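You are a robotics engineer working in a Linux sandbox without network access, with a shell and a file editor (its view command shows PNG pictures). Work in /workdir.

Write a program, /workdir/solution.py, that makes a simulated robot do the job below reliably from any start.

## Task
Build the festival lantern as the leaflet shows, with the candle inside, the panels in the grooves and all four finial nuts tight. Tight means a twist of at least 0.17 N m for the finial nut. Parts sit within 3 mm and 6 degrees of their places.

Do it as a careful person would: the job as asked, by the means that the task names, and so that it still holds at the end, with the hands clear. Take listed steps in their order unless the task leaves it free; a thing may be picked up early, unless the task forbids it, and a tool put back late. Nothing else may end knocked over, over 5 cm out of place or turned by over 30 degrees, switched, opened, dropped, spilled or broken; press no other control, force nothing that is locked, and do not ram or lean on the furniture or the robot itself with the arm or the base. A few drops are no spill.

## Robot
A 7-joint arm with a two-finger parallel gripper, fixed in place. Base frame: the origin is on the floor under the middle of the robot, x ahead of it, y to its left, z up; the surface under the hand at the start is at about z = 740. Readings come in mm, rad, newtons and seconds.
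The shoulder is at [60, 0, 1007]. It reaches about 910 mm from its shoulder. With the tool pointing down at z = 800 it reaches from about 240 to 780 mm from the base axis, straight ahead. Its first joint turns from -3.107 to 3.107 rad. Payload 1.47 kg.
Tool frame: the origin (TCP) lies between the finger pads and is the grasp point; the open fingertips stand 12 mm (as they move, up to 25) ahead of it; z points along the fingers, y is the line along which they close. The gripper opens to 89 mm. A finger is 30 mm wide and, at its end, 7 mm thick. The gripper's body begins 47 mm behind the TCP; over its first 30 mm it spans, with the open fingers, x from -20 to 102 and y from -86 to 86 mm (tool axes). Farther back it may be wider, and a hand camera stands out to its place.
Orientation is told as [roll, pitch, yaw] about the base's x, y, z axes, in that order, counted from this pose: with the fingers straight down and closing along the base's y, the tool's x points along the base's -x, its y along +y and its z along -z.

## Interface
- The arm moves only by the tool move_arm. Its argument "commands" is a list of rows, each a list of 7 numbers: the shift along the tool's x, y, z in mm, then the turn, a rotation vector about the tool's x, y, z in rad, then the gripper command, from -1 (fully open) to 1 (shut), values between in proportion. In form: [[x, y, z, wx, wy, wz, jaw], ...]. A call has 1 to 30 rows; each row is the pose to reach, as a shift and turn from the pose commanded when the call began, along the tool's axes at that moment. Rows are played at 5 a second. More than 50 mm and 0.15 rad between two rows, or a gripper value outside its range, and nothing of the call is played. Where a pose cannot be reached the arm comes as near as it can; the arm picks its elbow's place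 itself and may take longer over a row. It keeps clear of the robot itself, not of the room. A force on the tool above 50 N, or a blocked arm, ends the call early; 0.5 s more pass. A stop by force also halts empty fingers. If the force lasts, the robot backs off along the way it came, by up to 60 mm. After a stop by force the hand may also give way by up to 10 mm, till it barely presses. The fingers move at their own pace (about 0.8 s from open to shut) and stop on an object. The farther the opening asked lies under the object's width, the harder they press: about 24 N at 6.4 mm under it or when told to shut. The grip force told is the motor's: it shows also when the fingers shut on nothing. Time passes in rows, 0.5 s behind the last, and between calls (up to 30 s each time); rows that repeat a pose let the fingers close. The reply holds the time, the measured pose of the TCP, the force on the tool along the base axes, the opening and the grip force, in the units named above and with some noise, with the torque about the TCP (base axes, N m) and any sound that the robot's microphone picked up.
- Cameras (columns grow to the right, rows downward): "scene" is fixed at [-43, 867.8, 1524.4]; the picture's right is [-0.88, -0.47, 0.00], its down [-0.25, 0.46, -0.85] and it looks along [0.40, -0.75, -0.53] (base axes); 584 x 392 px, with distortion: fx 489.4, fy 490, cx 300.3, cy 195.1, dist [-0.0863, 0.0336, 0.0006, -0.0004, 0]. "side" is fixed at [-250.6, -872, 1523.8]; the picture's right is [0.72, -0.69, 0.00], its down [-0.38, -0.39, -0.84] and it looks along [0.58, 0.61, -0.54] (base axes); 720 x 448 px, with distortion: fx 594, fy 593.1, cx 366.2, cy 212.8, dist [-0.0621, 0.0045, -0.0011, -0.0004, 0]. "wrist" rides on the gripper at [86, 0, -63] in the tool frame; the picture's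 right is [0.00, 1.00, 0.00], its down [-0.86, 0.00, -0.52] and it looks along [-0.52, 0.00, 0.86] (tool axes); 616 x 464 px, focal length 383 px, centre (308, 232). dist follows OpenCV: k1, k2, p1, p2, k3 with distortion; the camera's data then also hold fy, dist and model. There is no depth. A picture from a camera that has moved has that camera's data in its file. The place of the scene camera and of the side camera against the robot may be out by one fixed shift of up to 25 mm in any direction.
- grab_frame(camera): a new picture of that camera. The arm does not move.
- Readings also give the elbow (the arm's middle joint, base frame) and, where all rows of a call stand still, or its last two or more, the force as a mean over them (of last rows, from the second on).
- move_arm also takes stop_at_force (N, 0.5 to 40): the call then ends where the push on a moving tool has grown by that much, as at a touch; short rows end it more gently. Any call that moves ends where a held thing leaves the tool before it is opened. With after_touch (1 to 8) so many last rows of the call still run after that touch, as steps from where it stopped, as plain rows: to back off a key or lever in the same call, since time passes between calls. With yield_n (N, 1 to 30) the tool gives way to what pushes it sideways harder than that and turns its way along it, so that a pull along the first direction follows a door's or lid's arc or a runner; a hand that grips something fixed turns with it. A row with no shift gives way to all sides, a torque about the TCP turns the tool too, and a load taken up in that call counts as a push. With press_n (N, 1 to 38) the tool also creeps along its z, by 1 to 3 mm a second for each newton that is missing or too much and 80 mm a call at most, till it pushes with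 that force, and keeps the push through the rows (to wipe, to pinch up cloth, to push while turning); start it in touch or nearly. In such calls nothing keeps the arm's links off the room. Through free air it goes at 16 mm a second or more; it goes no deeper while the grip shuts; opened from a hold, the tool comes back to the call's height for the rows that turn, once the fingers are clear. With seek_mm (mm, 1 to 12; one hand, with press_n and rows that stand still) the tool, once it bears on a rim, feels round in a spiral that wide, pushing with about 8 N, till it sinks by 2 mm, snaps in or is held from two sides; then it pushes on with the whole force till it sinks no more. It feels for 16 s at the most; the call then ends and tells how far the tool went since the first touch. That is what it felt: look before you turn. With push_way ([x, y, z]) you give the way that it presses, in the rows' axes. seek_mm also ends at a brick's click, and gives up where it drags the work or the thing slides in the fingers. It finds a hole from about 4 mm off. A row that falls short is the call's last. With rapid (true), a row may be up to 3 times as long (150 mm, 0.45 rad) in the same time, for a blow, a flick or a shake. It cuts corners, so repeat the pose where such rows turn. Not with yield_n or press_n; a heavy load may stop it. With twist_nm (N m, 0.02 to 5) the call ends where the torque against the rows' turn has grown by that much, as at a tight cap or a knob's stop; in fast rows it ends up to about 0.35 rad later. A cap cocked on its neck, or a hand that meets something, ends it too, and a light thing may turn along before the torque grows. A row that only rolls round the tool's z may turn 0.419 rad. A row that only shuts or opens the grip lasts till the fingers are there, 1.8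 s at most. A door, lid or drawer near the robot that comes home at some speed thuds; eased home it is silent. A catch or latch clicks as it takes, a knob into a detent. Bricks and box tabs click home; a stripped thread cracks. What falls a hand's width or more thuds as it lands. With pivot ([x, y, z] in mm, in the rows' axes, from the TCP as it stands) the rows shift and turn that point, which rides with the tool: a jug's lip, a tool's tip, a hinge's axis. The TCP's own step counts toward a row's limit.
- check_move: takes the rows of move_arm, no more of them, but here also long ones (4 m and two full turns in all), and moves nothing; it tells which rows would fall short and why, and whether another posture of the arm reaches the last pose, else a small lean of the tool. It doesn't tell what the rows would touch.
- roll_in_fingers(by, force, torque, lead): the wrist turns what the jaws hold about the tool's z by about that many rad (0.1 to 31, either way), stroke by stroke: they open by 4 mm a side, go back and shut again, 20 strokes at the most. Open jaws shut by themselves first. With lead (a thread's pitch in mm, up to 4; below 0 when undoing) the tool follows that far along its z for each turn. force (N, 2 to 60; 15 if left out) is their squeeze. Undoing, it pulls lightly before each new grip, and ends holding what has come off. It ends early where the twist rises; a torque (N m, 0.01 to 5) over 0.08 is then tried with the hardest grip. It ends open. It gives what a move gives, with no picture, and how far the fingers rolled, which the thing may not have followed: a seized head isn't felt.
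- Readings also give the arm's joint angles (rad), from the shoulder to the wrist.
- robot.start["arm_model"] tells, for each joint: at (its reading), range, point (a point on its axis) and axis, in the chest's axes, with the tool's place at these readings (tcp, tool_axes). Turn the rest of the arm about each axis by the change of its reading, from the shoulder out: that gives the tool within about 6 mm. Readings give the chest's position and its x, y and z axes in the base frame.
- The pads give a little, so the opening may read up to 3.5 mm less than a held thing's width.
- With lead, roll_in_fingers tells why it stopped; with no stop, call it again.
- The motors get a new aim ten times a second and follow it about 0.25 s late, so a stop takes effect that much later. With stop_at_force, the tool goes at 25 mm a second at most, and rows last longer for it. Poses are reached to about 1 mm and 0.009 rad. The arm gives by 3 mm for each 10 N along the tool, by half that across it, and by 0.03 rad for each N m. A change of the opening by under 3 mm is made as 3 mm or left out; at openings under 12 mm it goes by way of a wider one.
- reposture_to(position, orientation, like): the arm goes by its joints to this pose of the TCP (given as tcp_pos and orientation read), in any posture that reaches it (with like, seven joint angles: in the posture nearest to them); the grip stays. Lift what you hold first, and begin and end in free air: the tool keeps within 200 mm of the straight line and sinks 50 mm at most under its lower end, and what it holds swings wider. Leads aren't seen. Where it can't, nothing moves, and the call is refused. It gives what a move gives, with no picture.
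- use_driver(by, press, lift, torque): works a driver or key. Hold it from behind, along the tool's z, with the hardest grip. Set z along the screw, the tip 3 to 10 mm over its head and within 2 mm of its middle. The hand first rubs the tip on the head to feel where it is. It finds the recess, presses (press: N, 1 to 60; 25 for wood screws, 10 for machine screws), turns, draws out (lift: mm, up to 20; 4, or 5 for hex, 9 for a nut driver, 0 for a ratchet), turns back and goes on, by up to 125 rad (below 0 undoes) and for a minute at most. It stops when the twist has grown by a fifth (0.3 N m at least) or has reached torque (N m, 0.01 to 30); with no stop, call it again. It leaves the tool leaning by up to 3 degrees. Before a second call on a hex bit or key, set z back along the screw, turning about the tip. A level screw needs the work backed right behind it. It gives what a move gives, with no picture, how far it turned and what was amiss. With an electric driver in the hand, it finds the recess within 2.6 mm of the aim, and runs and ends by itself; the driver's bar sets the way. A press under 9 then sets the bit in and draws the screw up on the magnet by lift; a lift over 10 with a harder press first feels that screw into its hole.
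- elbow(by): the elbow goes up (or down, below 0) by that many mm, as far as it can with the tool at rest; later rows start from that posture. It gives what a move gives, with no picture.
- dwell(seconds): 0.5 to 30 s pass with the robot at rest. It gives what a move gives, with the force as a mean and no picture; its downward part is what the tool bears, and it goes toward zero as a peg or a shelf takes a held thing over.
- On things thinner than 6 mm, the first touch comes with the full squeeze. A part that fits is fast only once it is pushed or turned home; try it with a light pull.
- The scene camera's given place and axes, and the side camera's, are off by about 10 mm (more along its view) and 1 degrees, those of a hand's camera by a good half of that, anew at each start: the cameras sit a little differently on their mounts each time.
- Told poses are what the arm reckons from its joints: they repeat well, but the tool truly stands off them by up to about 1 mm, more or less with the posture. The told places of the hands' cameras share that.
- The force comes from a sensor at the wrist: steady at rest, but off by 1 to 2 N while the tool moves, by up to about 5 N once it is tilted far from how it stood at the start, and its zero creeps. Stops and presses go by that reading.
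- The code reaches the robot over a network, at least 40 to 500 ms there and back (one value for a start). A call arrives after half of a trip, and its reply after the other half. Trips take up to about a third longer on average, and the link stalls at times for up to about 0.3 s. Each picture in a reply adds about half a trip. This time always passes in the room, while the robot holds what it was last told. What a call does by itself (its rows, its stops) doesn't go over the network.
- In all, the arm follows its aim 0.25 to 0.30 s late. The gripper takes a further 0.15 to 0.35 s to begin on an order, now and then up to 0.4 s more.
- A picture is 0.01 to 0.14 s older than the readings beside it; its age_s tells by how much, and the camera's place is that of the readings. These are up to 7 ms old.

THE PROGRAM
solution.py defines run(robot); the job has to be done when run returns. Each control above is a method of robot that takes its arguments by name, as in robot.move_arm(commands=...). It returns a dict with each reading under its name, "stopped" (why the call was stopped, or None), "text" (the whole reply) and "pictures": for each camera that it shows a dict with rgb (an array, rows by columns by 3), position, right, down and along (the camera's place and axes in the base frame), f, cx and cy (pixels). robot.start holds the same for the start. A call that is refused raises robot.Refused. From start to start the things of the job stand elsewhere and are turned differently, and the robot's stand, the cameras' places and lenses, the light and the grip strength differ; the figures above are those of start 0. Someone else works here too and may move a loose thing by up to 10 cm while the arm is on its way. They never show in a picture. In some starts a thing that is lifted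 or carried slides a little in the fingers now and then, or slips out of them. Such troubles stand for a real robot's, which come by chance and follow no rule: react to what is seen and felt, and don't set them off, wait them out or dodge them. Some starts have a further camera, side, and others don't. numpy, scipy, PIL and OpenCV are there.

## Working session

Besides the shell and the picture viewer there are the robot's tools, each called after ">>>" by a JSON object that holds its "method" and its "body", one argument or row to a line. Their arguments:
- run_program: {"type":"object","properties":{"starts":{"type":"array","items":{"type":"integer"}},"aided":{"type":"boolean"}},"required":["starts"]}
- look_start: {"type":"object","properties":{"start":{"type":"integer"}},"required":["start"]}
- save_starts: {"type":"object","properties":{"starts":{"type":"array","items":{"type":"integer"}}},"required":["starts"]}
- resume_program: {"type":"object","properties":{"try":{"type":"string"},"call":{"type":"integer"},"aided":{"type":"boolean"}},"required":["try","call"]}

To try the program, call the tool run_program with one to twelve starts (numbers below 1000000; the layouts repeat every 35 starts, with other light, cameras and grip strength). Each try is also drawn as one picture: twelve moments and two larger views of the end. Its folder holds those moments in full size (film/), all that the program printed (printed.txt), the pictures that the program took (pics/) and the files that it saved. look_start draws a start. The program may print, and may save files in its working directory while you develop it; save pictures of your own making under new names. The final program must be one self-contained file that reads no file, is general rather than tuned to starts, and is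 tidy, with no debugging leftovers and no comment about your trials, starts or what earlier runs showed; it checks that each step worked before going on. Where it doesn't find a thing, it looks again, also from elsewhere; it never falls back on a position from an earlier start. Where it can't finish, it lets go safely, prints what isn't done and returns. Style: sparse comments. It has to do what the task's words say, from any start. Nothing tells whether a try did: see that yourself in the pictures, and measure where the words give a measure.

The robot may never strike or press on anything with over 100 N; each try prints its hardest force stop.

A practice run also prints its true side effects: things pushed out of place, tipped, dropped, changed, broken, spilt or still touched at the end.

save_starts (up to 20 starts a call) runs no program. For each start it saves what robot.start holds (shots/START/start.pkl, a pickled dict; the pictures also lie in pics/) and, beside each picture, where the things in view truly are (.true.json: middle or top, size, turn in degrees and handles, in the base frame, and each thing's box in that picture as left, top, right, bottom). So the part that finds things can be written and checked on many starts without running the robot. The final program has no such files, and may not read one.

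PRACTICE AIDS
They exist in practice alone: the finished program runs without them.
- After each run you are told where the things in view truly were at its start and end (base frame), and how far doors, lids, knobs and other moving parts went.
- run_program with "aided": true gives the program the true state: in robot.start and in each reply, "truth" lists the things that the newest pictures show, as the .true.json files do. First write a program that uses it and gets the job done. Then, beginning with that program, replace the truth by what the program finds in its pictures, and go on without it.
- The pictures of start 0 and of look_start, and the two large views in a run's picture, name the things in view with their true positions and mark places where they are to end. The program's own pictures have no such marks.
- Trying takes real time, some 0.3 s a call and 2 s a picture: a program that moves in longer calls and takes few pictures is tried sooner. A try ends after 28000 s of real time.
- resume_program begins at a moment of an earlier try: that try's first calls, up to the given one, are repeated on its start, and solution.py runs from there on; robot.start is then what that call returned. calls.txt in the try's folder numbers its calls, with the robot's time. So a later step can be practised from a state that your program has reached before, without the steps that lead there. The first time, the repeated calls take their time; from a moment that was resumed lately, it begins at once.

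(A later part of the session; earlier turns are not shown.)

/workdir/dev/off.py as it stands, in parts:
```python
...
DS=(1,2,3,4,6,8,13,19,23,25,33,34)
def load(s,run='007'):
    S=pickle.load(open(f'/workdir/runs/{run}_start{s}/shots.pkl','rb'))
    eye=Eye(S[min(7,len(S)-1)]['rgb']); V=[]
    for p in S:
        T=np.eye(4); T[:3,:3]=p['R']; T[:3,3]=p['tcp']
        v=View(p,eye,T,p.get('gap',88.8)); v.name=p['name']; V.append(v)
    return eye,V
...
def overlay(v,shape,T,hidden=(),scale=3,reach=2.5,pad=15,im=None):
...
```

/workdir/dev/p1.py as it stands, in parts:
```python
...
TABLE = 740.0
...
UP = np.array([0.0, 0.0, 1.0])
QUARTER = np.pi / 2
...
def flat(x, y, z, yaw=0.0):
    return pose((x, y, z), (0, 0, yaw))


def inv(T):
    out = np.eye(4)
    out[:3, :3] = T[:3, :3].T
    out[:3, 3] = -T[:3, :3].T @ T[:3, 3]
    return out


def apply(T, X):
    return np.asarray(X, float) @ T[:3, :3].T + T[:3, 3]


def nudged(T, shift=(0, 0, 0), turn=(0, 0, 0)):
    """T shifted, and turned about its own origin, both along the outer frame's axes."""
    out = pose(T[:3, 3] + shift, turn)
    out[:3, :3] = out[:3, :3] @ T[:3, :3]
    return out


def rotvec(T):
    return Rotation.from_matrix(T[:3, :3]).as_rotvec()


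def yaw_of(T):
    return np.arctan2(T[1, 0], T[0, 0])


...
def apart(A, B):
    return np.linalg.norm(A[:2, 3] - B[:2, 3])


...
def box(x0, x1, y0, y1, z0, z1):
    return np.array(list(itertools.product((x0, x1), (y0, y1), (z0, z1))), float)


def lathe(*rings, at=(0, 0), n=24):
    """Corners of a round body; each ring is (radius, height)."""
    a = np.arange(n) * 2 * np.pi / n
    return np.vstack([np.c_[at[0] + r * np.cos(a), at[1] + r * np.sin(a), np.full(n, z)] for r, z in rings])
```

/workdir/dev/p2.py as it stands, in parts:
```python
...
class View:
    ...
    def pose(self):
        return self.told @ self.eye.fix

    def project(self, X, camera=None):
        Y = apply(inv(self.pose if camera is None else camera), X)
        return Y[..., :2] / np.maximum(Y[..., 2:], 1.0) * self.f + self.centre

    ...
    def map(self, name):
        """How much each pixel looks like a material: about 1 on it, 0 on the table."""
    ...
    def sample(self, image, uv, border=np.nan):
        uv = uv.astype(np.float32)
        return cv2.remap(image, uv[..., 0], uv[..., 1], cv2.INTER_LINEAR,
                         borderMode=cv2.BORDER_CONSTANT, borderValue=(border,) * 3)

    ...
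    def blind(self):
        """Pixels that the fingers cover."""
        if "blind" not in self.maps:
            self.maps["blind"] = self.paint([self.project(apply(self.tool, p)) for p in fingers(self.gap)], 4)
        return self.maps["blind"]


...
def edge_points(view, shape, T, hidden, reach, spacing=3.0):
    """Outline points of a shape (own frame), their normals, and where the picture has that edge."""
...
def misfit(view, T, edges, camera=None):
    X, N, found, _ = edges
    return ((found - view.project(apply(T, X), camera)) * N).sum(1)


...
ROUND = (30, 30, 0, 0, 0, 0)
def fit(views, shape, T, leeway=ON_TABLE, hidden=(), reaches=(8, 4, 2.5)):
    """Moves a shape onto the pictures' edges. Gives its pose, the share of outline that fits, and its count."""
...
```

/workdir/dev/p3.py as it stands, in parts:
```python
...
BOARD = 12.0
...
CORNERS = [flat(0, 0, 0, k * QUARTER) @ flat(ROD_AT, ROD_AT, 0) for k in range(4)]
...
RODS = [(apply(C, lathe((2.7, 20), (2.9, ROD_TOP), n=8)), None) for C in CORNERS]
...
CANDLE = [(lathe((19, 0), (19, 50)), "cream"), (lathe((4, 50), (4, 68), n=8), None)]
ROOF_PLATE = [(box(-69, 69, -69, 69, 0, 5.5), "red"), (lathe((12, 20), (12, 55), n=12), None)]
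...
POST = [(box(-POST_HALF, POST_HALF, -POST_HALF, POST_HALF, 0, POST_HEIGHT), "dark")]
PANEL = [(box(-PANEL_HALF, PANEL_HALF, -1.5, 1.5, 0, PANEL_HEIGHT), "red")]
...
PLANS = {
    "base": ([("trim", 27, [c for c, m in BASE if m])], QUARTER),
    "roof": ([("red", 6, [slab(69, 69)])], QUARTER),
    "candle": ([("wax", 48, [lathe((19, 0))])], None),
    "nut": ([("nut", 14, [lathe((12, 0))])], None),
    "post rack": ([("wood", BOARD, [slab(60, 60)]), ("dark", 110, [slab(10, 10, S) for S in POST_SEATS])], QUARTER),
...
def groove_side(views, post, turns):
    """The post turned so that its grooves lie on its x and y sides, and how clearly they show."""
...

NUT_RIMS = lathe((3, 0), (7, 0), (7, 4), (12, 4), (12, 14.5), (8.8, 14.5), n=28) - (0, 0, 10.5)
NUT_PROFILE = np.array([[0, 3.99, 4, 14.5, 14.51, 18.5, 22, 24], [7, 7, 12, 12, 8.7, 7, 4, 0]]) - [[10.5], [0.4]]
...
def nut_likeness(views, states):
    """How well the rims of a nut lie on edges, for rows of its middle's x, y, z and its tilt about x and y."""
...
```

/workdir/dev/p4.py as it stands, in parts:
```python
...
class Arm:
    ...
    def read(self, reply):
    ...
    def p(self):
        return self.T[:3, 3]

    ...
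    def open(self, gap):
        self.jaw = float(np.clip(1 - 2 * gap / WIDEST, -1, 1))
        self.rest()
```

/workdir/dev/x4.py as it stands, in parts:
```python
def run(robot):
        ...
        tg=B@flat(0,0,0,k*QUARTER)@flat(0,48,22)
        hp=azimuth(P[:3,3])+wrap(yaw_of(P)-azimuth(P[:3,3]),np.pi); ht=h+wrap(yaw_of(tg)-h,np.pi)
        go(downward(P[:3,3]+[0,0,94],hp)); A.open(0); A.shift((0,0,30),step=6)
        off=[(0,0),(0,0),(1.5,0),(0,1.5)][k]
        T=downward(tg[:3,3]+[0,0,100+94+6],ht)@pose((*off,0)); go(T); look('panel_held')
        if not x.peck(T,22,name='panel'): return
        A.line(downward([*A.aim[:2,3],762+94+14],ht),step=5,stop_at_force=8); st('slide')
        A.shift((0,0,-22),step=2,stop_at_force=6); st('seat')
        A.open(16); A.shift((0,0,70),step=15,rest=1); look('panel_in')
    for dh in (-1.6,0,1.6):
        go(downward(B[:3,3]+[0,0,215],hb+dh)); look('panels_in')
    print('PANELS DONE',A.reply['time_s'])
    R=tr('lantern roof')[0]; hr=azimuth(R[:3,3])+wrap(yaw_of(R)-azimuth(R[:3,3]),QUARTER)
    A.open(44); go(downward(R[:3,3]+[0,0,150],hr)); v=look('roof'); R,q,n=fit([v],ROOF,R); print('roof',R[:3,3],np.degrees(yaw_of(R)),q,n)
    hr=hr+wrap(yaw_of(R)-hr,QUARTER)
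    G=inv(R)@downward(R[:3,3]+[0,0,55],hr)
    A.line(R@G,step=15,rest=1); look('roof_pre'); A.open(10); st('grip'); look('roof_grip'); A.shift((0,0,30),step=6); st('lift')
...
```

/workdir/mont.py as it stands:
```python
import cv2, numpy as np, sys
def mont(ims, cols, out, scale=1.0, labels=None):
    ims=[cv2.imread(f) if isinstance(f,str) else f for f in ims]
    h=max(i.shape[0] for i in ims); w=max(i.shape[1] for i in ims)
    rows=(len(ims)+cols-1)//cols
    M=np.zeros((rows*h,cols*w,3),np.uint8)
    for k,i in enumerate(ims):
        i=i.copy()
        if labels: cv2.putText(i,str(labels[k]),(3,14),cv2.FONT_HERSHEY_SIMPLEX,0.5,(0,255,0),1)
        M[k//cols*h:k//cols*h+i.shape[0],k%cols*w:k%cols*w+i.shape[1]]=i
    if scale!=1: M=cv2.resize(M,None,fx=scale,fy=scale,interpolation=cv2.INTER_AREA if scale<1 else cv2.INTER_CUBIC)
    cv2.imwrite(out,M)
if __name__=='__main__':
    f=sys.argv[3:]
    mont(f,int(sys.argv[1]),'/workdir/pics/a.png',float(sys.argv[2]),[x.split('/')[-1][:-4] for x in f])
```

View /workdir/pics/a.png

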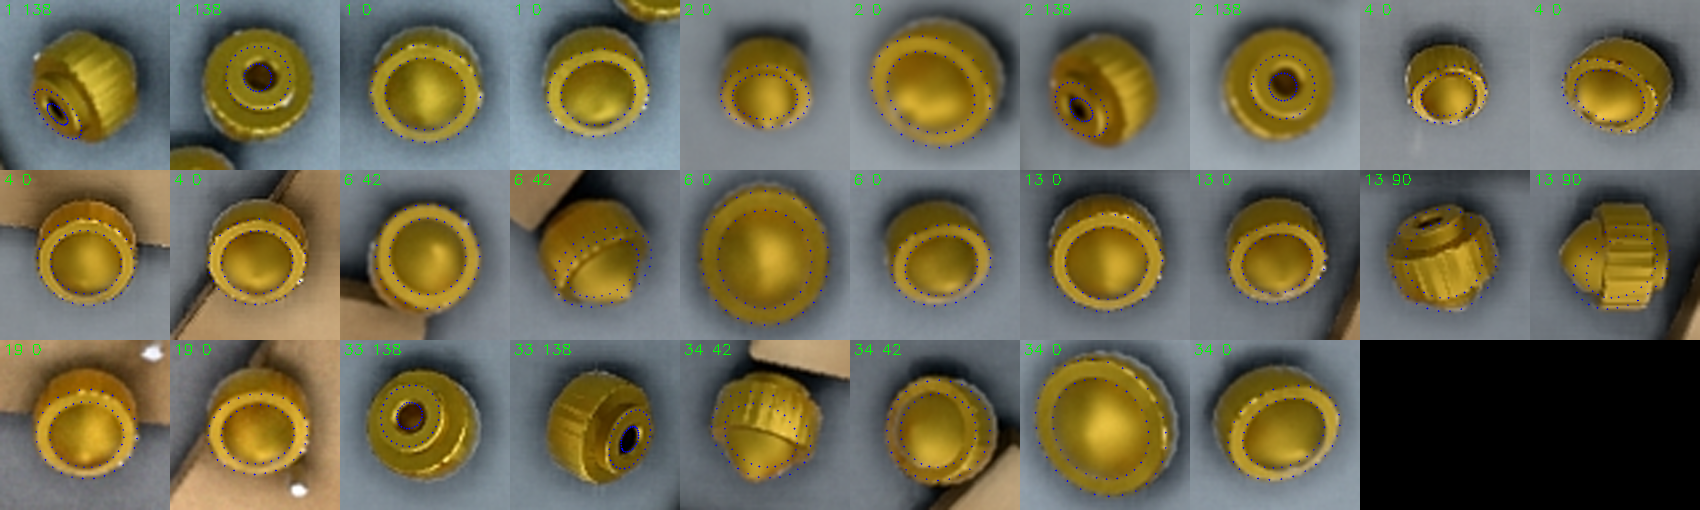

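```bash
cd /workdir && cat > dev/t_nut2.py <<'EOF'
exec(open('dev/off.py').read())
from scipy.optimize import minimize
CAL=pickle.load(open('dev/cal.pkl','rb')); ALL=pickle.load(open('dev/all.pkl','rb'))
CASES=[]
for s in DS:
    eye,V=load(s); eye.fix=CAL[s][0]; W=[v for v in V if v.name=='nut']; done=[]
    for x in [x for x in ALL[s] if x['name']=='finial nut']:
        c=np.array(x['centre'])
        if any(np.linalg.norm(c-d)<5 for d in done): continue
        done.append(c)
        vs=[v for v in W if (np.abs(v.project(c)-[308,200])<[270,160]).all() and not v.blind()[tuple(v.project(c).astype(int)[::-1])]]
        if len(vs)>=2: CASES.append((s,x['tilt'],c,vs))
EOF
python3 - <<'EOF'
exec(open('dev/t_nut2.py').read())
def best(vs,c,tilt):
    t=np.radians(tilt); S=np.array([[*(c+[0,0,-1]+d),t*np.cos(a),t*np.sin(a)] for a in (np.arange(36)*np.pi/18 if tilt else [0]) for d in np.vstack([np.zeros(3),np.eye(3),-np.eye(3)])])
    x=S[np.argmax(nut_likeness(vs,S))]; a=np.arctan2(x[4],x[3])
    f=lambda p:-nut_likeness(vs,np.array([[*p[:3],t*np.cos(p[3]/10),t*np.sin(p[3]/10)]]))[0]
    p0=np.r_[x[:3],a*10]; r=minimize(f,p0,method='Nelder-Mead',options=dict(initial_simplex=np.vstack([p0,p0+np.eye(4)*.8]),xatol=.05,fatol=.05))
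    return np.array([*r.x[:3],t*np.cos(r.x[3]/10),t*np.sin(r.x[3]/10)]),-r.fun
d=np.array([3,7,12,8.8,0,4,14.5])
def rims(d): return lathe((d[0],d[4]),(d[1],d[4]),(d[1],d[5]),(d[2],d[5]),(d[2],d[6]),(d[3],d[6]),n=28)-(0,0,10.5)
for it in range(3):
    X=[best(vs,c,t)[0] for s,t,c,vs in CASES]
    def f(d):
        global NUT_RIMS; NUT_RIMS=rims(d); return -sum(nut_likeness(vs,x[None])[0] for x,(s,t,c,vs) in zip(X,CASES))
    r=minimize(f,d,method='Nelder-Mead',options=dict(initial_simplex=np.vstack([d,d-np.eye(7)*.5]),xatol=.03,fatol=.1)); d=r.x; f(d); print(d,r.fun)
    NUT_PROFILE=np.array([[d[4],d[5]-.01,d[5],d[6],d[6]+.01,18.5,22,24],[d[1],d[1],d[2],d[2],d[3],6.7,4,0]])-[[10.5],[0.4]]
for s,t,c,vs in CASES:
    R=[best(vs,c,k) for k in (0,42,90,138)]
    print(s,t,[round(r[1],1) for r in R],R[(0,42,90,138).index(t)][0][:3]-[*c[:2],740])
EOF
```

```text
[ 3.04  7.29 12.07  9.15  0.03  3.98 14.57] -262.8230048196595
[ 3.21  7.48 12.08  9.26  0.07  3.96 14.49] -265.9578548636041
[ 3.21  7.48 12.08  9.26  0.07  3.96 14.49] -268.13754361277887
1 138 [np.float64(13.3), np.float64(9.3), np.float64(4.8), np.float64(19.4)] [ 0.32  1.02 10.42]
1 0 [np.float64(22.7), np.float64(14.0), np.float64(4.2), np.float64(8.9)] [ 0.51 -0.28 10.89]
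2 0 [np.float64(16.6), np.float64(13.2), np.float64(3.1), np.float64(7.1)] [ 0.78 -0.45 10.64]
2 138 [np.float64(11.8), np.float64(9.8), np.float64(4.2), np.float64(19.9)] [ 1.4   0.26 10.84]
4 0 [np.float64(17.4), np.float64(16.6), np.float64(8.3), np.float64(10.3)] [-0.15  0.07  9.53]
4 0 [np.float64(21.4), np.float64(14.4), np.float64(4.1), np.float64(8.8)] [-0.23  0.   21.69]
6 42 [np.float64(12.5), np.float64(16.1), np.float64(2.7), np.float64(7.9)] [ 0.55  0.67 12.49]
6 0 [np.float64(21.2), np.float64(14.4), np.float64(3.5), np.float64(9.4)] [ 0.99 -0.28 10.81]
13 0 [np.float64(23.2), np.float64(15.5), np.float64(5.0), np.float64(9.2)] [-0.83 -0.28 10.87]
13 90 [np.float64(10.0), np.float64(9.1), np.float64(10.2), np.float64(2.2)] [ 0.85 -0.17 11.36]
19 0 [np.float64(21.2), np.float64(14.2), np.float64(4.4), np.float64(8.2)] [ 0.7  -0.88 22.73]
33 138 [np.float64(12.5), np.float64(11.9), np.float64(4.7), np.float64(22.3)] [ 0.08 -0.45  9.45]
34 42 [np.float64(12.6), np.float64(13.2), np.float64(4.2), np.float64(5.0)] [ 0.17 -0.12 12.63]
34 0 [np.float64(23.3), np.float64(14.4), np.float64(4.2), np.float64(8.0)] [ 0.03  0.81 10.09]
```

```bash
cd /workdir && python3 - <<'EOF'
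s=open('dev/p3.py').read()
s=s[:s.index('NUT_RIMS = ')]+'''NUT_MIDDLE = np.array([0, 0, 10.5])
NUT_RIMS = lathe((3.1, 0), (7.4, 0), (7.4, 4), (12, 4), (12, 14.5), (9.1, 14.5), n=28) - NUT_MIDDLE
NUT_DOME = lathe((7, 18.5), (4, 22), (1, 24), n=12) - NUT_MIDDLE
NUT_PROFILE = np.array([[0, 3.99, 4, 14.5, 14.51, 18.5, 22, 24], [7.4, 7.4, 12, 12, 9.1, 7, 4, 0]]) - [[10.5], [0.4]]
NUT_RESTS = (0.0, 0.733, 1.571, 2.409)
BALL = [(lathe(*[(12.3 * np.sin(a), 12.3 * np.cos(a)) for a in np.linspace(0.2, 2.94, 7)], n=12), "brass")]
K=[0.35,1.0]


def nut_likeness(views, states):
    """How well a nut's rims and outline lie on edges, for rows of its middle's x, y, z, its tilt and that tilt's axis."""
    tilt, axis = states[:, 3:4], states[:, 4]
    R = Rotation.from_rotvec(tilt * np.c_[np.cos(axis), np.sin(axis), 0 * axis]).as_matrix()
    rims, ahead, dome = (X @ R.transpose(0, 2, 1) + states[:, None, :3]
                         for X in (NUT_RIMS, NUT_RIMS + 0.05 * np.cross(UP, NUT_RIMS), NUT_DOME))
    outward = lathe((1, 0), n=36)[:, :2]
    total = 0
    for v in views:
        def step(name, uv, d):
            return v.sample(v.map(name), uv - d, 0) - v.sample(v.map(name), uv + d, 0)

        sight = (v.pose[:3, 3] - states[:, :3])[:, None] @ R - NUT_RIMS
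        sight /= np.linalg.norm(sight, axis=2, keepdims=True)
        Y = NUT_RIMS[:, None] + sight[:, :, None] * np.array([1, 2, 3.5, 5, 7, 10, 13])[:, None]
        seen = ~(np.hypot(Y[..., 0], Y[..., 1]) < np.interp(Y[..., 2], *NUT_PROFILE, left=0)).any(2)
        uv = v.project(rims)
        along = v.project(ahead) - uv
        length = np.linalg.norm(along, axis=2)
        along *= 1.2 / length[..., None]
        across = along[..., ::-1] * [1, -1]
        seen &= np.minimum(*(v.sample(v.map("brass"), uv + k * across, 0) for k in (-1.5, 1.5))) > 0.45
        edge = np.tanh(np.maximum(np.abs(step("shade", uv, across)) - np.abs(step("shade", uv, along)), 0) / 0.12)
        total += ((edge - K[0]) * seen * length).sum(1) * np.linalg.norm(v.pose[:3, 3] - states[0, :3]) / v.f
        dark = np.clip((0.4 - v.sample(v.map("gold"), uv[:, None, :28].mean(2), 1)[:, 0]) / 0.15, -1, 1)
        total += 4 * dark * (sight[:, 0, 2] < -0.25)
        uv = np.concatenate([uv, v.project(dome)], 1)
        rim = np.take_along_axis(uv, np.argmax(uv @ outward.T, 1)[..., None], 1)
        total += K[1] * 12 * np.tanh(step("brass", rim, 1.2 * outward) / 0.5).mean(1)
    return total / len(views)


def nut_pose(views, guess):
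    """A nut's pose, upright or in one of the ways it rests when tipped over, and how well it fits."""
    leeway = (15, 15, 15, 0, 0, 0)
    fits = [fit(views, BALL, pose((*guess[:2, 3], TABLE + z)), leeway, reaches=(14, 8, 5, 5)) for z in (11, 11 + BOARD)]
    middle = max(fits, key=lambda f: f[1])[0][:3, 3]
    steps = np.vstack([np.zeros(5), np.eye(5), -np.eye(5)]) * [1, 1, 1, 0, 0.15]
    best = []
    for tilt in NUT_RESTS:
        states = np.array([[*middle, tilt, a] for a in (np.arange(24) * np.pi / 12 if tilt else [0])])
        for size, keep in ((1.2, 24), (1, 10), (1, 5), (0.7, 4), (0.7, 3), (0.5, 2), (0.5, 2), (0.3, 1), (0.3, 1)):
            tries = states[:keep, None] + size * steps
            scores = nut_likeness(views, tries.reshape(-1, 5)).reshape(len(tries), -1)
            order = np.argsort(-scores.max(1))
            states = tries[order, scores.argmax(1)[order]]
        best.append((scores.max(), states[0]))
    score, (x, y, z, tilt, axis) = max(best, key=lambda b: b[0])
    return pose((x, y, z), (tilt * np.cos(axis), tilt * np.sin(axis), 0)) @ pose(-NUT_MIDDLE), score, [b[0] for b in best]
'''
open('dev/p3.py','w').write(s)
EOF
python3 - <<'EOF'
exec(open('dev/t_nut2.py').read())
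for K[:] in ([0.35,1],[0.5,1],[0.35,2],[0.5,2],[0.6,2]):
    m=[]
    for s,t,c,vs in CASES:
        T,q,b=nut_pose(vs,flat(c[0]+2,c[1]-2,740)); k=(0,42,90,138).index(t)
        m.append(f'{t}:{b[k]:.0f}{b[k]-max(np.delete(b,k)):+.1f}')
    print(K,' '.join(m))
EOF
```

```text
[0.35, 1] 138:18+7.3 0:17+6.5 0:12+4.4 138:15+5.5 0:13+3.7 0:19+7.0 42:13+3.9 0:13+5.3 0:18+6.5 90:11+4.5 0:18+6.1 138:17+6.7 42:12+4.0 0:14+5.9
[0.5, 1] 138:15+6.5 0:14+6.4 0:10+3.9 138:12+4.6 0:11+3.7 0:16+6.6 42:11+4.3 0:11+5.0 0:16+6.6 90:9+4.3 0:15+6.4 138:14+6.3 42:9+3.7 0:12+5.7
[0.35, 2] 138:25+7.7 0:24+6.6 0:19+4.2 138:23+6.6 0:21+3.8 0:25+6.6 42:21+4.8 0:21+6.1 0:26+7.2 90:18+5.1 0:24+6.4 138:26+7.0 42:18+3.6 0:22+6.8
[0.5, 2] 138:22+6.7 0:21+6.1 0:17+4.0 138:20+5.8 0:19+3.8 0:22+6.2 42:19+4.9 0:19+5.8 0:23+6.9 90:16+4.2 0:20+6.5 138:23+6.2 42:16+3.5 0:19+6.2
[0.6, 2] 138:20+6.1 0:20+5.7 0:15+3.6 138:18+5.5 0:17+3.7 0:20+6.2 42:17+5.1 0:17+5.6 0:22+6.7 90:14+3.9 0:18+6.1 138:20+5.6 42:14+3.3 0:17+5.6
```

```bash
cd /workdir && python3 - <<'EOF'
s=open('dev/p3.py').read()
s=s.replace("K=[0.35,1.0]\n","").replace("(edge - K[0])","(edge - 0.4)").replace("K[1] * 12 *","18 *").replace(", score, [b[0] for b in best]",", score")
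open('dev/p3.py','w').write(s)
EOF
python3 - <<'EOF'
exec(open('dev/off.py').read())
CAL=pickle.load(open('dev/cal.pkl','rb')); ALL=pickle.load(open('dev/all.pkl','rb'))
def tru(s,name): return [flat(x['centre'][0],x['centre'][1],x['foot_top_z'][0],np.radians(x['yaw'])) for x in ALL[s%35] if x['name']==name]
ims=[];L=[]
for s in DS:
    eye,V=load(s); eye.fix=CAL[s][0]; C=tru(s,'electric candle')[0]
    for v in [v for v in V if v.name=='candle']:
        Q,q,n=fit([v],CANDLE,C,ROUND); print(s,(Q-C)[:2,3],(v.tool[:3,:3].T@(Q-C)[:3,3])[:2],round(q,2),n)
        ims.append(cv2.resize(overlay(v,CANDLE,Q,scale=3,pad=25),(260,330)))
eye,V=load(0,'009'); eye.fix,B=pickle.load(open('dev/state0.pkl','rb')); v=V[6]
Q,q,n=fit([v],CANDLE,tru(0,'electric candle')[0],ROUND); ims.append(cv2.resize(overlay(v,CANDLE,Q,scale=3,pad=25),(260,330)))
ims.append(cv2.resize(V[7].rgb[120:,170:450,::-1],(260,330)))
mont(ims,7,'pics/a.png',1,['']*len(ims))
EOF
```

```text
1 [2.24 1.41] [2.65 0.  ] 0.7 57
2 [1.49 2.12] [2.47 0.81] 0.61 50
3 [1.98 1.61] [2.55 0.16] 0.67 55
4 [1.66 2.5 ] [ 2.94 -0.57] 0.71 54
6 [1.54 2.39] [2.85 0.02] 0.72 58
8 [ 1.99 -1.35] [ 2.4  -0.18] 0.62 51
13 [1.71 1.94] [ 2.49 -0.62] 0.73 57
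19 [1.78 2.03] [2.64 0.57] 0.67 50
23 [1.5  0.76] [1.66 0.28] 0.68 53
25 [1.18 0.95] [1.26 0.8 ] 0.68 51
33 [ 0.81 -0.16] [0.58 0.56] 0.97 69
34 [1.33 1.8 ] [ 2.16 -0.61] 0.6 49
```

View /workdir/pics/a.png

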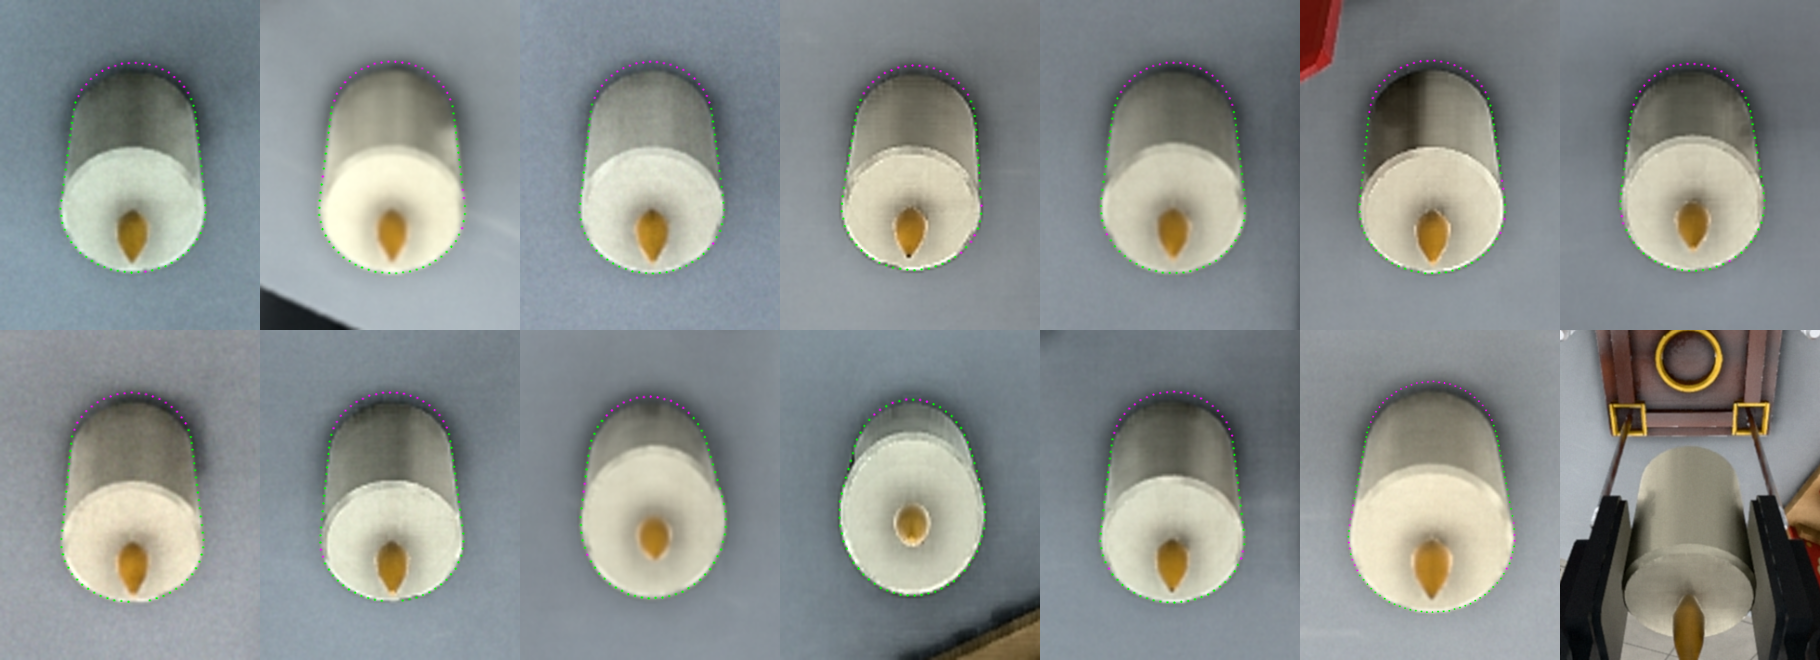

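```bash
cd /workdir && cat >> dev/off.py <<'EOF'
CAL=pickle.load(open('/workdir/dev/cal.pkl','rb')); ALL=pickle.load(open('/workdir/dev/all.pkl','rb'))
def tru(s,name):
    out=[]
    for x in ALL[s%35]:
        T=flat(x['centre'][0],x['centre'][1],x['foot_top_z'][0],np.radians(x['yaw']))
        if x['name']==name and all(apart(T,o)>6 for o in out): out.append(T)
    return out
EOF
python3 - <<'EOF'
exec(open('dev/off.py').read())
D=[]
for s in DS:
    eye,V=load(s); eye.fix=CAL[s][0]; D.append(([v for v in V if v.name=='candle'][0],tru(s,'electric candle')[0]))
for prof in ([(19,0),(19,47)],[(19,0),(19,46),(17.5,48)],[(19,0),(19,45),(17.5,47)],[(19,0),(19,45)],[(19,0),(19,44),(17,46)]):
    sh=[(lathe(*prof),'cream'),CANDLE[1]]; E=[]
    for v,C in D:
        Q,q,n=fit([v],sh,C,ROUND); E.append([*(v.tool[:3,:3].T@(Q-C)[:3,3])[:2],q])
    print(prof,np.mean(E,0),np.std(E,0))
eye,V=load(0,'009'); eye.fix,B=pickle.load(open('dev/state0.pkl','rb'))
Ps=tru(0,'lantern panel'); A=[v for v in V if v.name=='panel_across']; G=[v for v in V if v.name=='panel_along']
for k,P in enumerate(Ps):
    hid=[apply(O,PANEL[0][0]) for O in Ps[k+1:]]+[apply(O,box(-31,31,-8,8,0,14)) for O in Ps]
    for vs in ([A[k]],[G[k]],[A[k],G[k]]):
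        Q,q,n=fit(vs,PANEL,nudged(P,(2,-2,0),(0,0,.02)),(30,30,0,0.01,0.01,0.1),hid); D=inv(P)@Q
        print(apply(D,[0,0,47])[:2],np.degrees(rotvec(D)).round(1),round(q,1),n,end=' | ')
    print()
eye,V=load(0,'011'); eye.fix,B=pickle.load(open('dev/state0.pkl','rb'))
I=[i for i,v in enumerate(V) if v.name in('post_held','posts_in','panel_held','panels_in','roof_held','roof_in','nut_held','nut_on','roof_on')]
I=[I[k] for k in (1,3,5,7,9,10,12,14,15,16,20,21)]
mont([V[i].rgb[:,:,::-1] for i in I],4,'pics/a.png',0.75,[f'{i} {V[i].name}' for i in I])
EOF
```

```text
[(19, 0), (19, 47)] [0.23 0.12 0.96] [0.43 0.53 0.03]
[(19, 0), (19, 46), (17.5, 48)] [-0.17  0.13  0.98] [0.45 0.54 0.02]
[(19, 0), (19, 45), (17.5, 47)] [-0.52  0.13  0.95] [0.47 0.55 0.03]
[(19, 0), (19, 45)] [-0.52  0.13  0.95] [0.47 0.55 0.03]
[(19, 0), (19, 44), (17, 46)] [-0.83  0.13  0.88] [0.48 0.57 0.04]
[ 0.56 -0.23] [0.1 0.2 0.2] 0.8 93 | [ 1.82 -0.31] [ 0.7 -0.   0.5] 0.8 83 | [ 0.14 -0.55] [ 0.1 -0.3  1.1] 0.8 162 | 
[-0.01 -0.45] [ 0.1  0.6 -0.1] 0.8 73 | [ 1.48 -0.18] [ 0.9 -0.   0.6] 0.8 85 | [-0.42 -0.49] [0.6 0.1 0.6] 0.8 151 | 
[ 0.63 -1.24] [ 0.4  0.3 -0.3] 0.8 73 | [ 0.39 -0.92] [0.6 0.  1.7] 0.7 66 | [ 0.15 -1.39] [ 0.3 -0.3  0.4] 0.7 131 | 
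[ 0.03 -0.83] [ 0.5 -0.  -0. ] 0.8 71 | [ 0.19 -1.25] [-0.2  0.1  1.9] 0.7 62 | [-0.21 -1.07] [0.7 0.  0.7] 0.7 135 | 
```

View /workdir/pics/a.png

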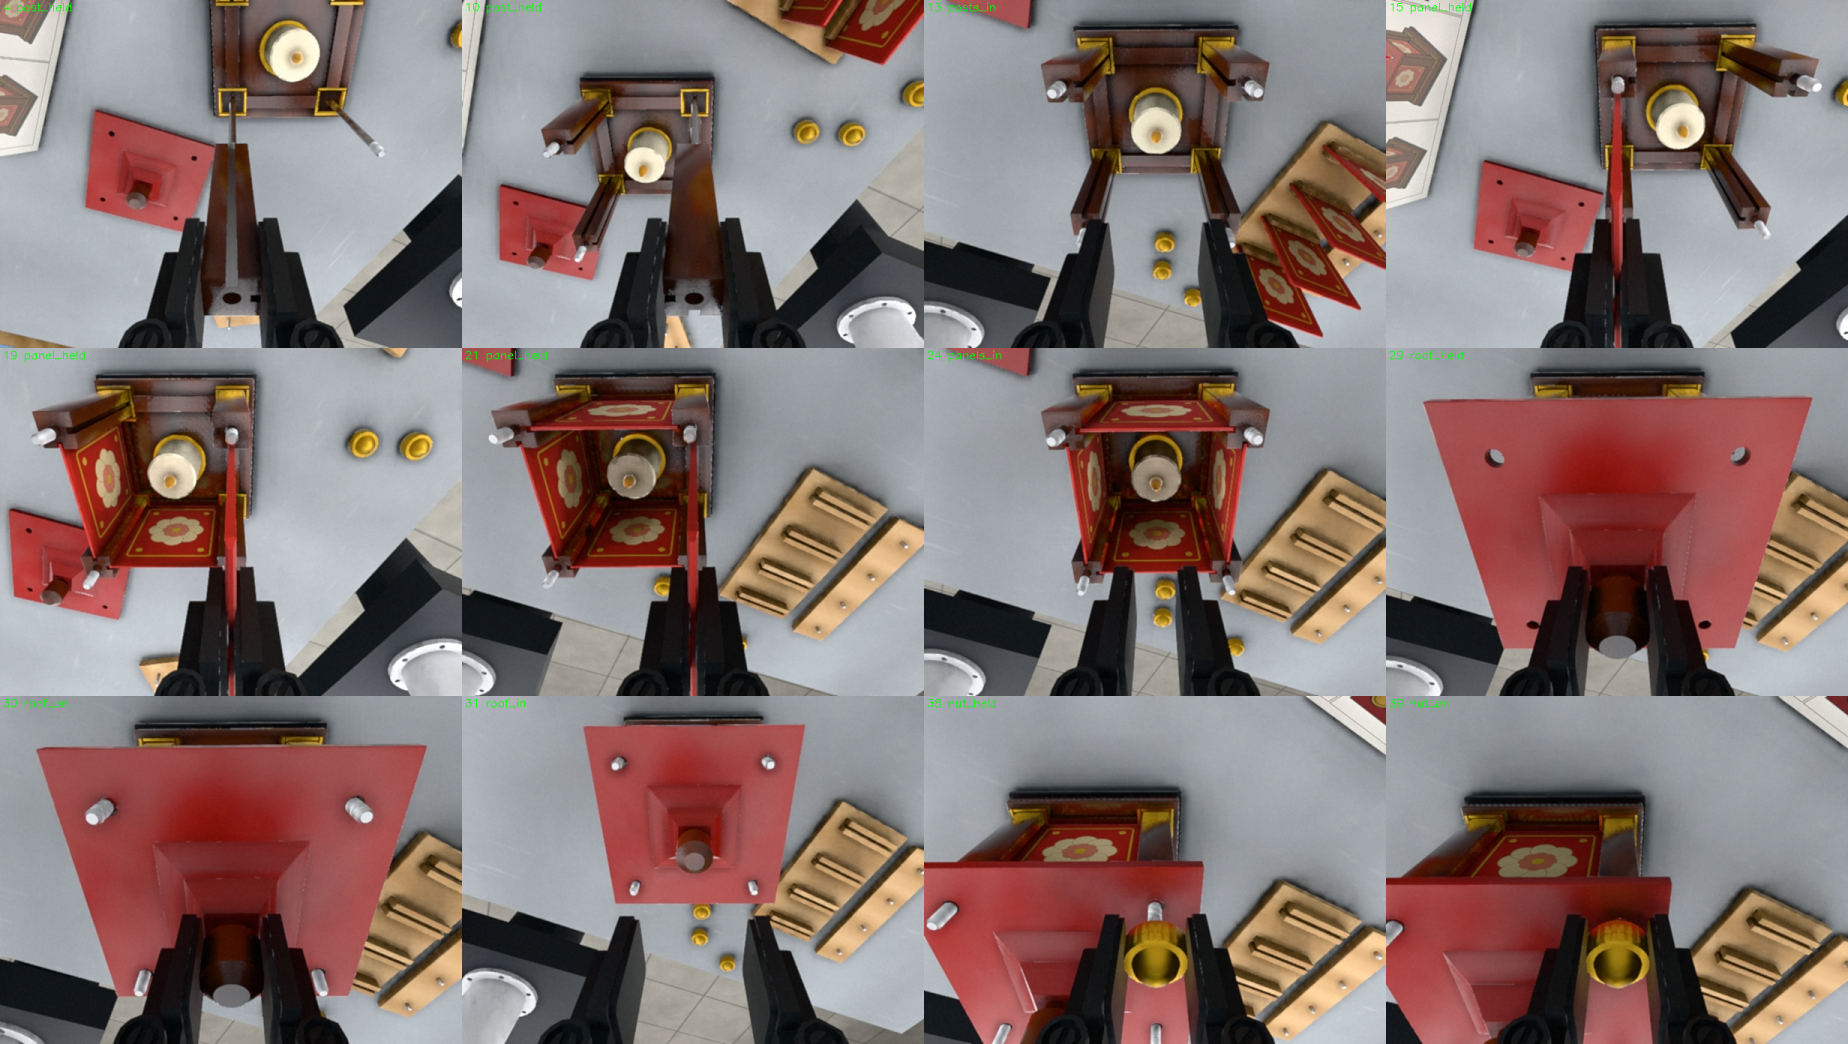

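```bash
cd /workdir && sed -i 's/^CANDLE = .*/CANDLE = [(lathe((19, 0), (19, 46), (17.5, 48)), "cream"), (lathe((4, 48), (4, 68), n=8), None)]/' dev/p3.py && python3 - <<'EOF'
exec(open('dev/off.py').read())
D=[]
for s in DS[:8]:
    eye,V=load(s); eye.fix,B=CAL[s]; D+=[(v,B) for v in V if v.name=='base']
def plinth(a,h,b,H): return [(box(-a,a,-a,a,0,h),'dark'),(box(-b,b,-b,b,h,H),'dark')]
for p in ((69,6,66,22),(69,10,66,22),(69,6,64,22),(69,6,62,22),(69,12,62,22),(69,6,60,26),(69,20,60,26)):
    E=[]
    for v,B in D:
        Q,q,n=fit([v],plinth(*p)+RODS,B,reaches=(4,2.5)); e=misfit(v,B,edge_points(v,plinth(*p)+RODS,B,(),3))
        E.append([*(v.tool[:3,:3].T@(Q-B)[:3,3])[:2],np.degrees(yaw_of(inv(B)@Q)),q,np.median(e)])
    print(p,np.mean(E,0),np.std(E,0))
v,B=D[1]; v2,B2=D[12]
mont([overlay(v,plinth(69,6,66,22)+RODS,B,scale=3),overlay(v2,plinth(69,6,66,22)+RODS,B2,scale=3)],2,'pics/a.png',1,['',''])
EOF
```

```text
(69, 6, 66, 22) [-0.96 -0.05 -0.01  0.56 -1.54] [1.03 0.74 0.08 0.12 0.4 ]
(69, 10, 66, 22) [-0.84  0.01  0.    0.55 -1.62] [1.03 0.59 0.06 0.1  0.37]
(69, 6, 64, 22) [-1.52 -0.06  0.    0.7  -0.42] [0.77 0.65 0.06 0.08 0.72]
(69, 6, 62, 22) [-1.94 -0.02 -0.01  0.73 -0.28] [0.38 0.64 0.06 0.1  0.81]
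(69, 12, 62, 22) [-2.05 -0.1   0.    0.77 -0.62] [0.35 0.62 0.05 0.08 0.52]
(69, 6, 60, 26) [-1.56 -0.02  0.    0.72 -0.38] [0.46 0.73 0.07 0.07 0.74]
(69, 20, 60, 26) [-1.48 -0.09  0.05  0.36 -2.02] [1.23 1.07 0.24 0.11 0.68]
```

View /workdir/pics/a.png

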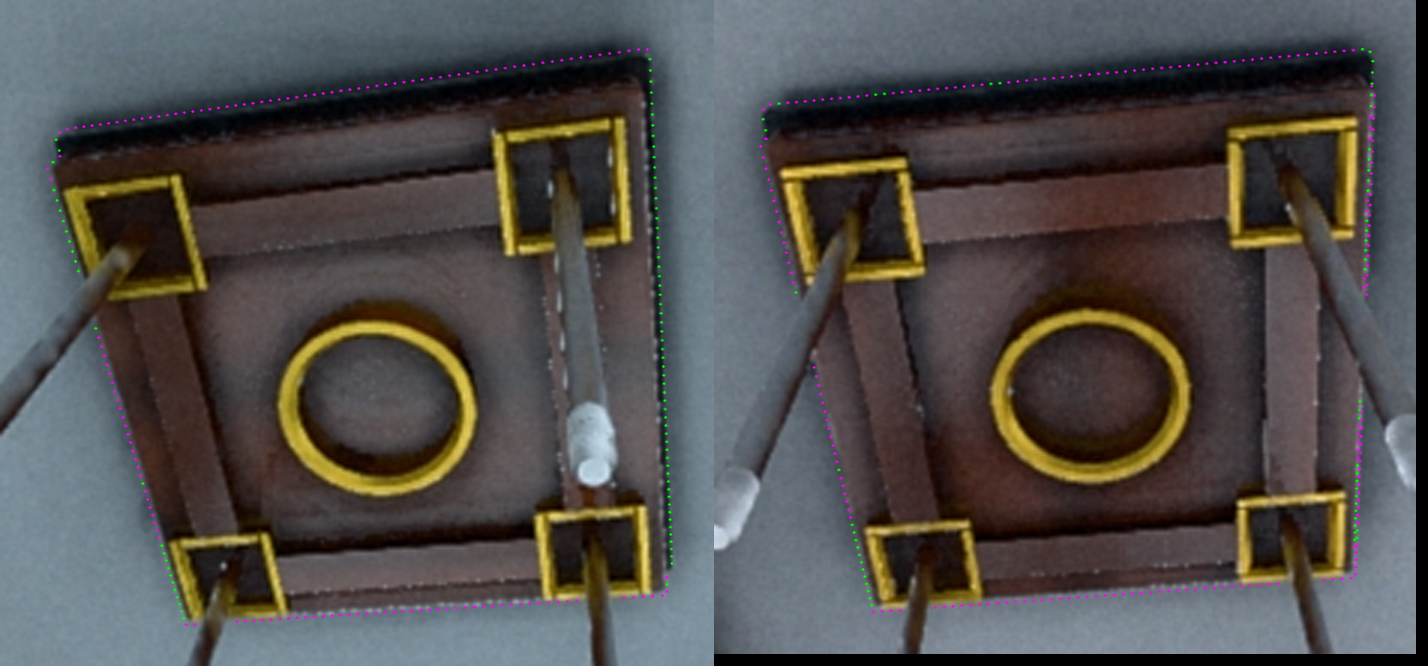

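```bash
cd /workdir && python3 - <<'EOF'
exec(open('dev/off.py').read())
from scipy.optimize import minimize
D=[]
for s in DS[:6]:
    eye,V=load(s); eye.fix,B=CAL[s]; D+=[(v,B) for v in V if v.name=='base'][::2]
def plinth(a0,a,h,b): return [(np.vstack([box(-a0,a0,-a0,a0,0,0),box(-a,a,-a,a,h,h),box(-b,b,-b,b,22,22)]),'dark')]
def f(p):
    e=np.concatenate([misfit(v,B,edge_points(v,plinth(*p)+RODS,B,(),3)) for v,B in D]); return np.mean(np.minimum(np.abs(e),2))
p=np.array([68,68.5,8,63.5]); r=minimize(f,p,method='Nelder-Mead',options=dict(initial_simplex=np.vstack([p,p-np.diag([1,1,2,1])]),xatol=.1,fatol=.003,maxfev=90)); print(r.x,r.fun)
PL=plinth(*r.x)
eye,V=load(0,'011'); eye.fix,B=pickle.load(open('dev/state0.pkl','rb'))
posts=panels=roof=0
for i,v in enumerate(V):
    posts+=v.name=='post_in'; panels+=v.name=='panel_in'; roof|=v.name=='roof_on'
    if not (v.name.endswith('held') or v.name.endswith('_in')): continue
    sh=PL+[(apply(CORNERS[k]@flat(0,0,22),POST[0][0]),'dark') for k in range(posts)]+[(apply(flat(0,0,0,k*QUARTER)@flat(0,48,27),PANEL[0][0]),'dark') for k in range(panels)]+RODS+[(CANDLE[0][0]+[0,0,22],None)]
    hid=[]
    if roof: sh=[(c+[0,0,122],m) for c,m in ROOF_PLATE]+RODS
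    if v.name=='post_held': hid=[apply(v.tool,box(-11,11,-11,11,0,104))]
    if v.name=='panel_held': hid=[apply(v.tool,box(-43,43,-3,3,0,98))]
    if v.name=='roof_held': hid=[apply(v.tool,box(-70,70,-70,70,48,58))]
    if v.name=='nut_held': hid=[apply(v.tool,box(-13,13,-13,13,0,30))]
    Q,q,n=fit([v],sh,nudged(B,(2,1,0)),hidden=hid,reaches=(6,4,2.5)); print(f'{i} {v.name:11s}',(v.tool[:3,:3].T@(Q-B)[:3,3])[:2],(Q-B)[:2,3],round(np.degrees(yaw_of(inv(B)@Q)),2),round(q,2),n)
EOF
```

```text
[66.74 68.68  7.78 64.44] 0.5777439165701853
1 post_held   [-0.3   0.06] [-0.19  0.24] 0.14 0.91 145
2 post_in     [-0.45 -0.04] [-0.16  0.43] 0.04 0.8 183
4 post_held   [ 0.41 -0.31] [ 0.46 -0.24] -0.54 0.55 86
5 post_in     [ 0.12 -0.2 ] [ 0.23 -0.03] 0.13 0.86 202
7 post_held   [ 0.   -0.47] [0.43 0.2 ] 0.41 0.78 160
8 post_in     [-0.19 -0.53] [0.4 0.4] 0.3 0.8 250
10 post_held   [0.16 0.21] [-0.12 -0.23] 0.09 0.84 207
11 post_in     [ 0.02 -0.06] [0.07 0.01] -0.02 0.9 359
12 posts_in    [-0.06 -0.17] [0.13 0.13] 0.0 0.74 278
13 posts_in    [-0.02 -0.42] [-0.19  0.37] -0.05 0.77 287
14 posts_in    [0.19 0.47] [0.33 0.38] 0.02 0.72 271
15 panel_held  [-0.15 -0.58] [0.46 0.38] -0.06 0.89 324
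16 panel_in    [-0.06 -0.58] [0.5 0.3] -0.01 0.89 420
17 panel_held  [ 0.01 -0.74] [-0.31  0.67] 0.22 0.79 291
18 panel_in    [-0.04 -0.43] [-0.22  0.38] 0.29 0.76 367
19 panel_held  [-0.4  -0.07] [-0.11  0.39] -0.01 0.66 206
20 panel_in    [-0.33  0.23] [-0.35  0.2 ] -0.07 0.63 216
21 panel_held  [-0.11  0.42] [ 0.08 -0.42] -0.02 0.71 225
22 panel_in    [0.17 0.52] [ 0.38 -0.4 ] -0.03 0.66 231
23 panels_in   [ 0.04 -0.25] [0.24 0.06] 0.03 0.73 222
24 panels_in   [0.11 0.26] [ 0.21 -0.19] 0.02 0.72 218
25 panels_in   [-0.13  0.13] [ 0.17 -0.05] 0.03 0.81 242
29 roof_held   [-0.3  -0.11] [-0.32 -0.03] -0.07 1.0 90
31 roof_in     [-0.04  0.69] [ 0.26 -0.65] 0.01 0.89 294
32 roof_in     [ 0.5 -0.1] [ 0.29 -0.41] 0.01 0.9 306
33 roof_in     [2.47 0.74] [2.55 0.39] 0.06 0.62 213
34 roof_in     [-1.02 -0.15] [ 0.33 -0.98] -0.04 0.95 311
38 nut_held    [-0.03 -0.28] [-0.15  0.24] -0.5 0.51 93
```

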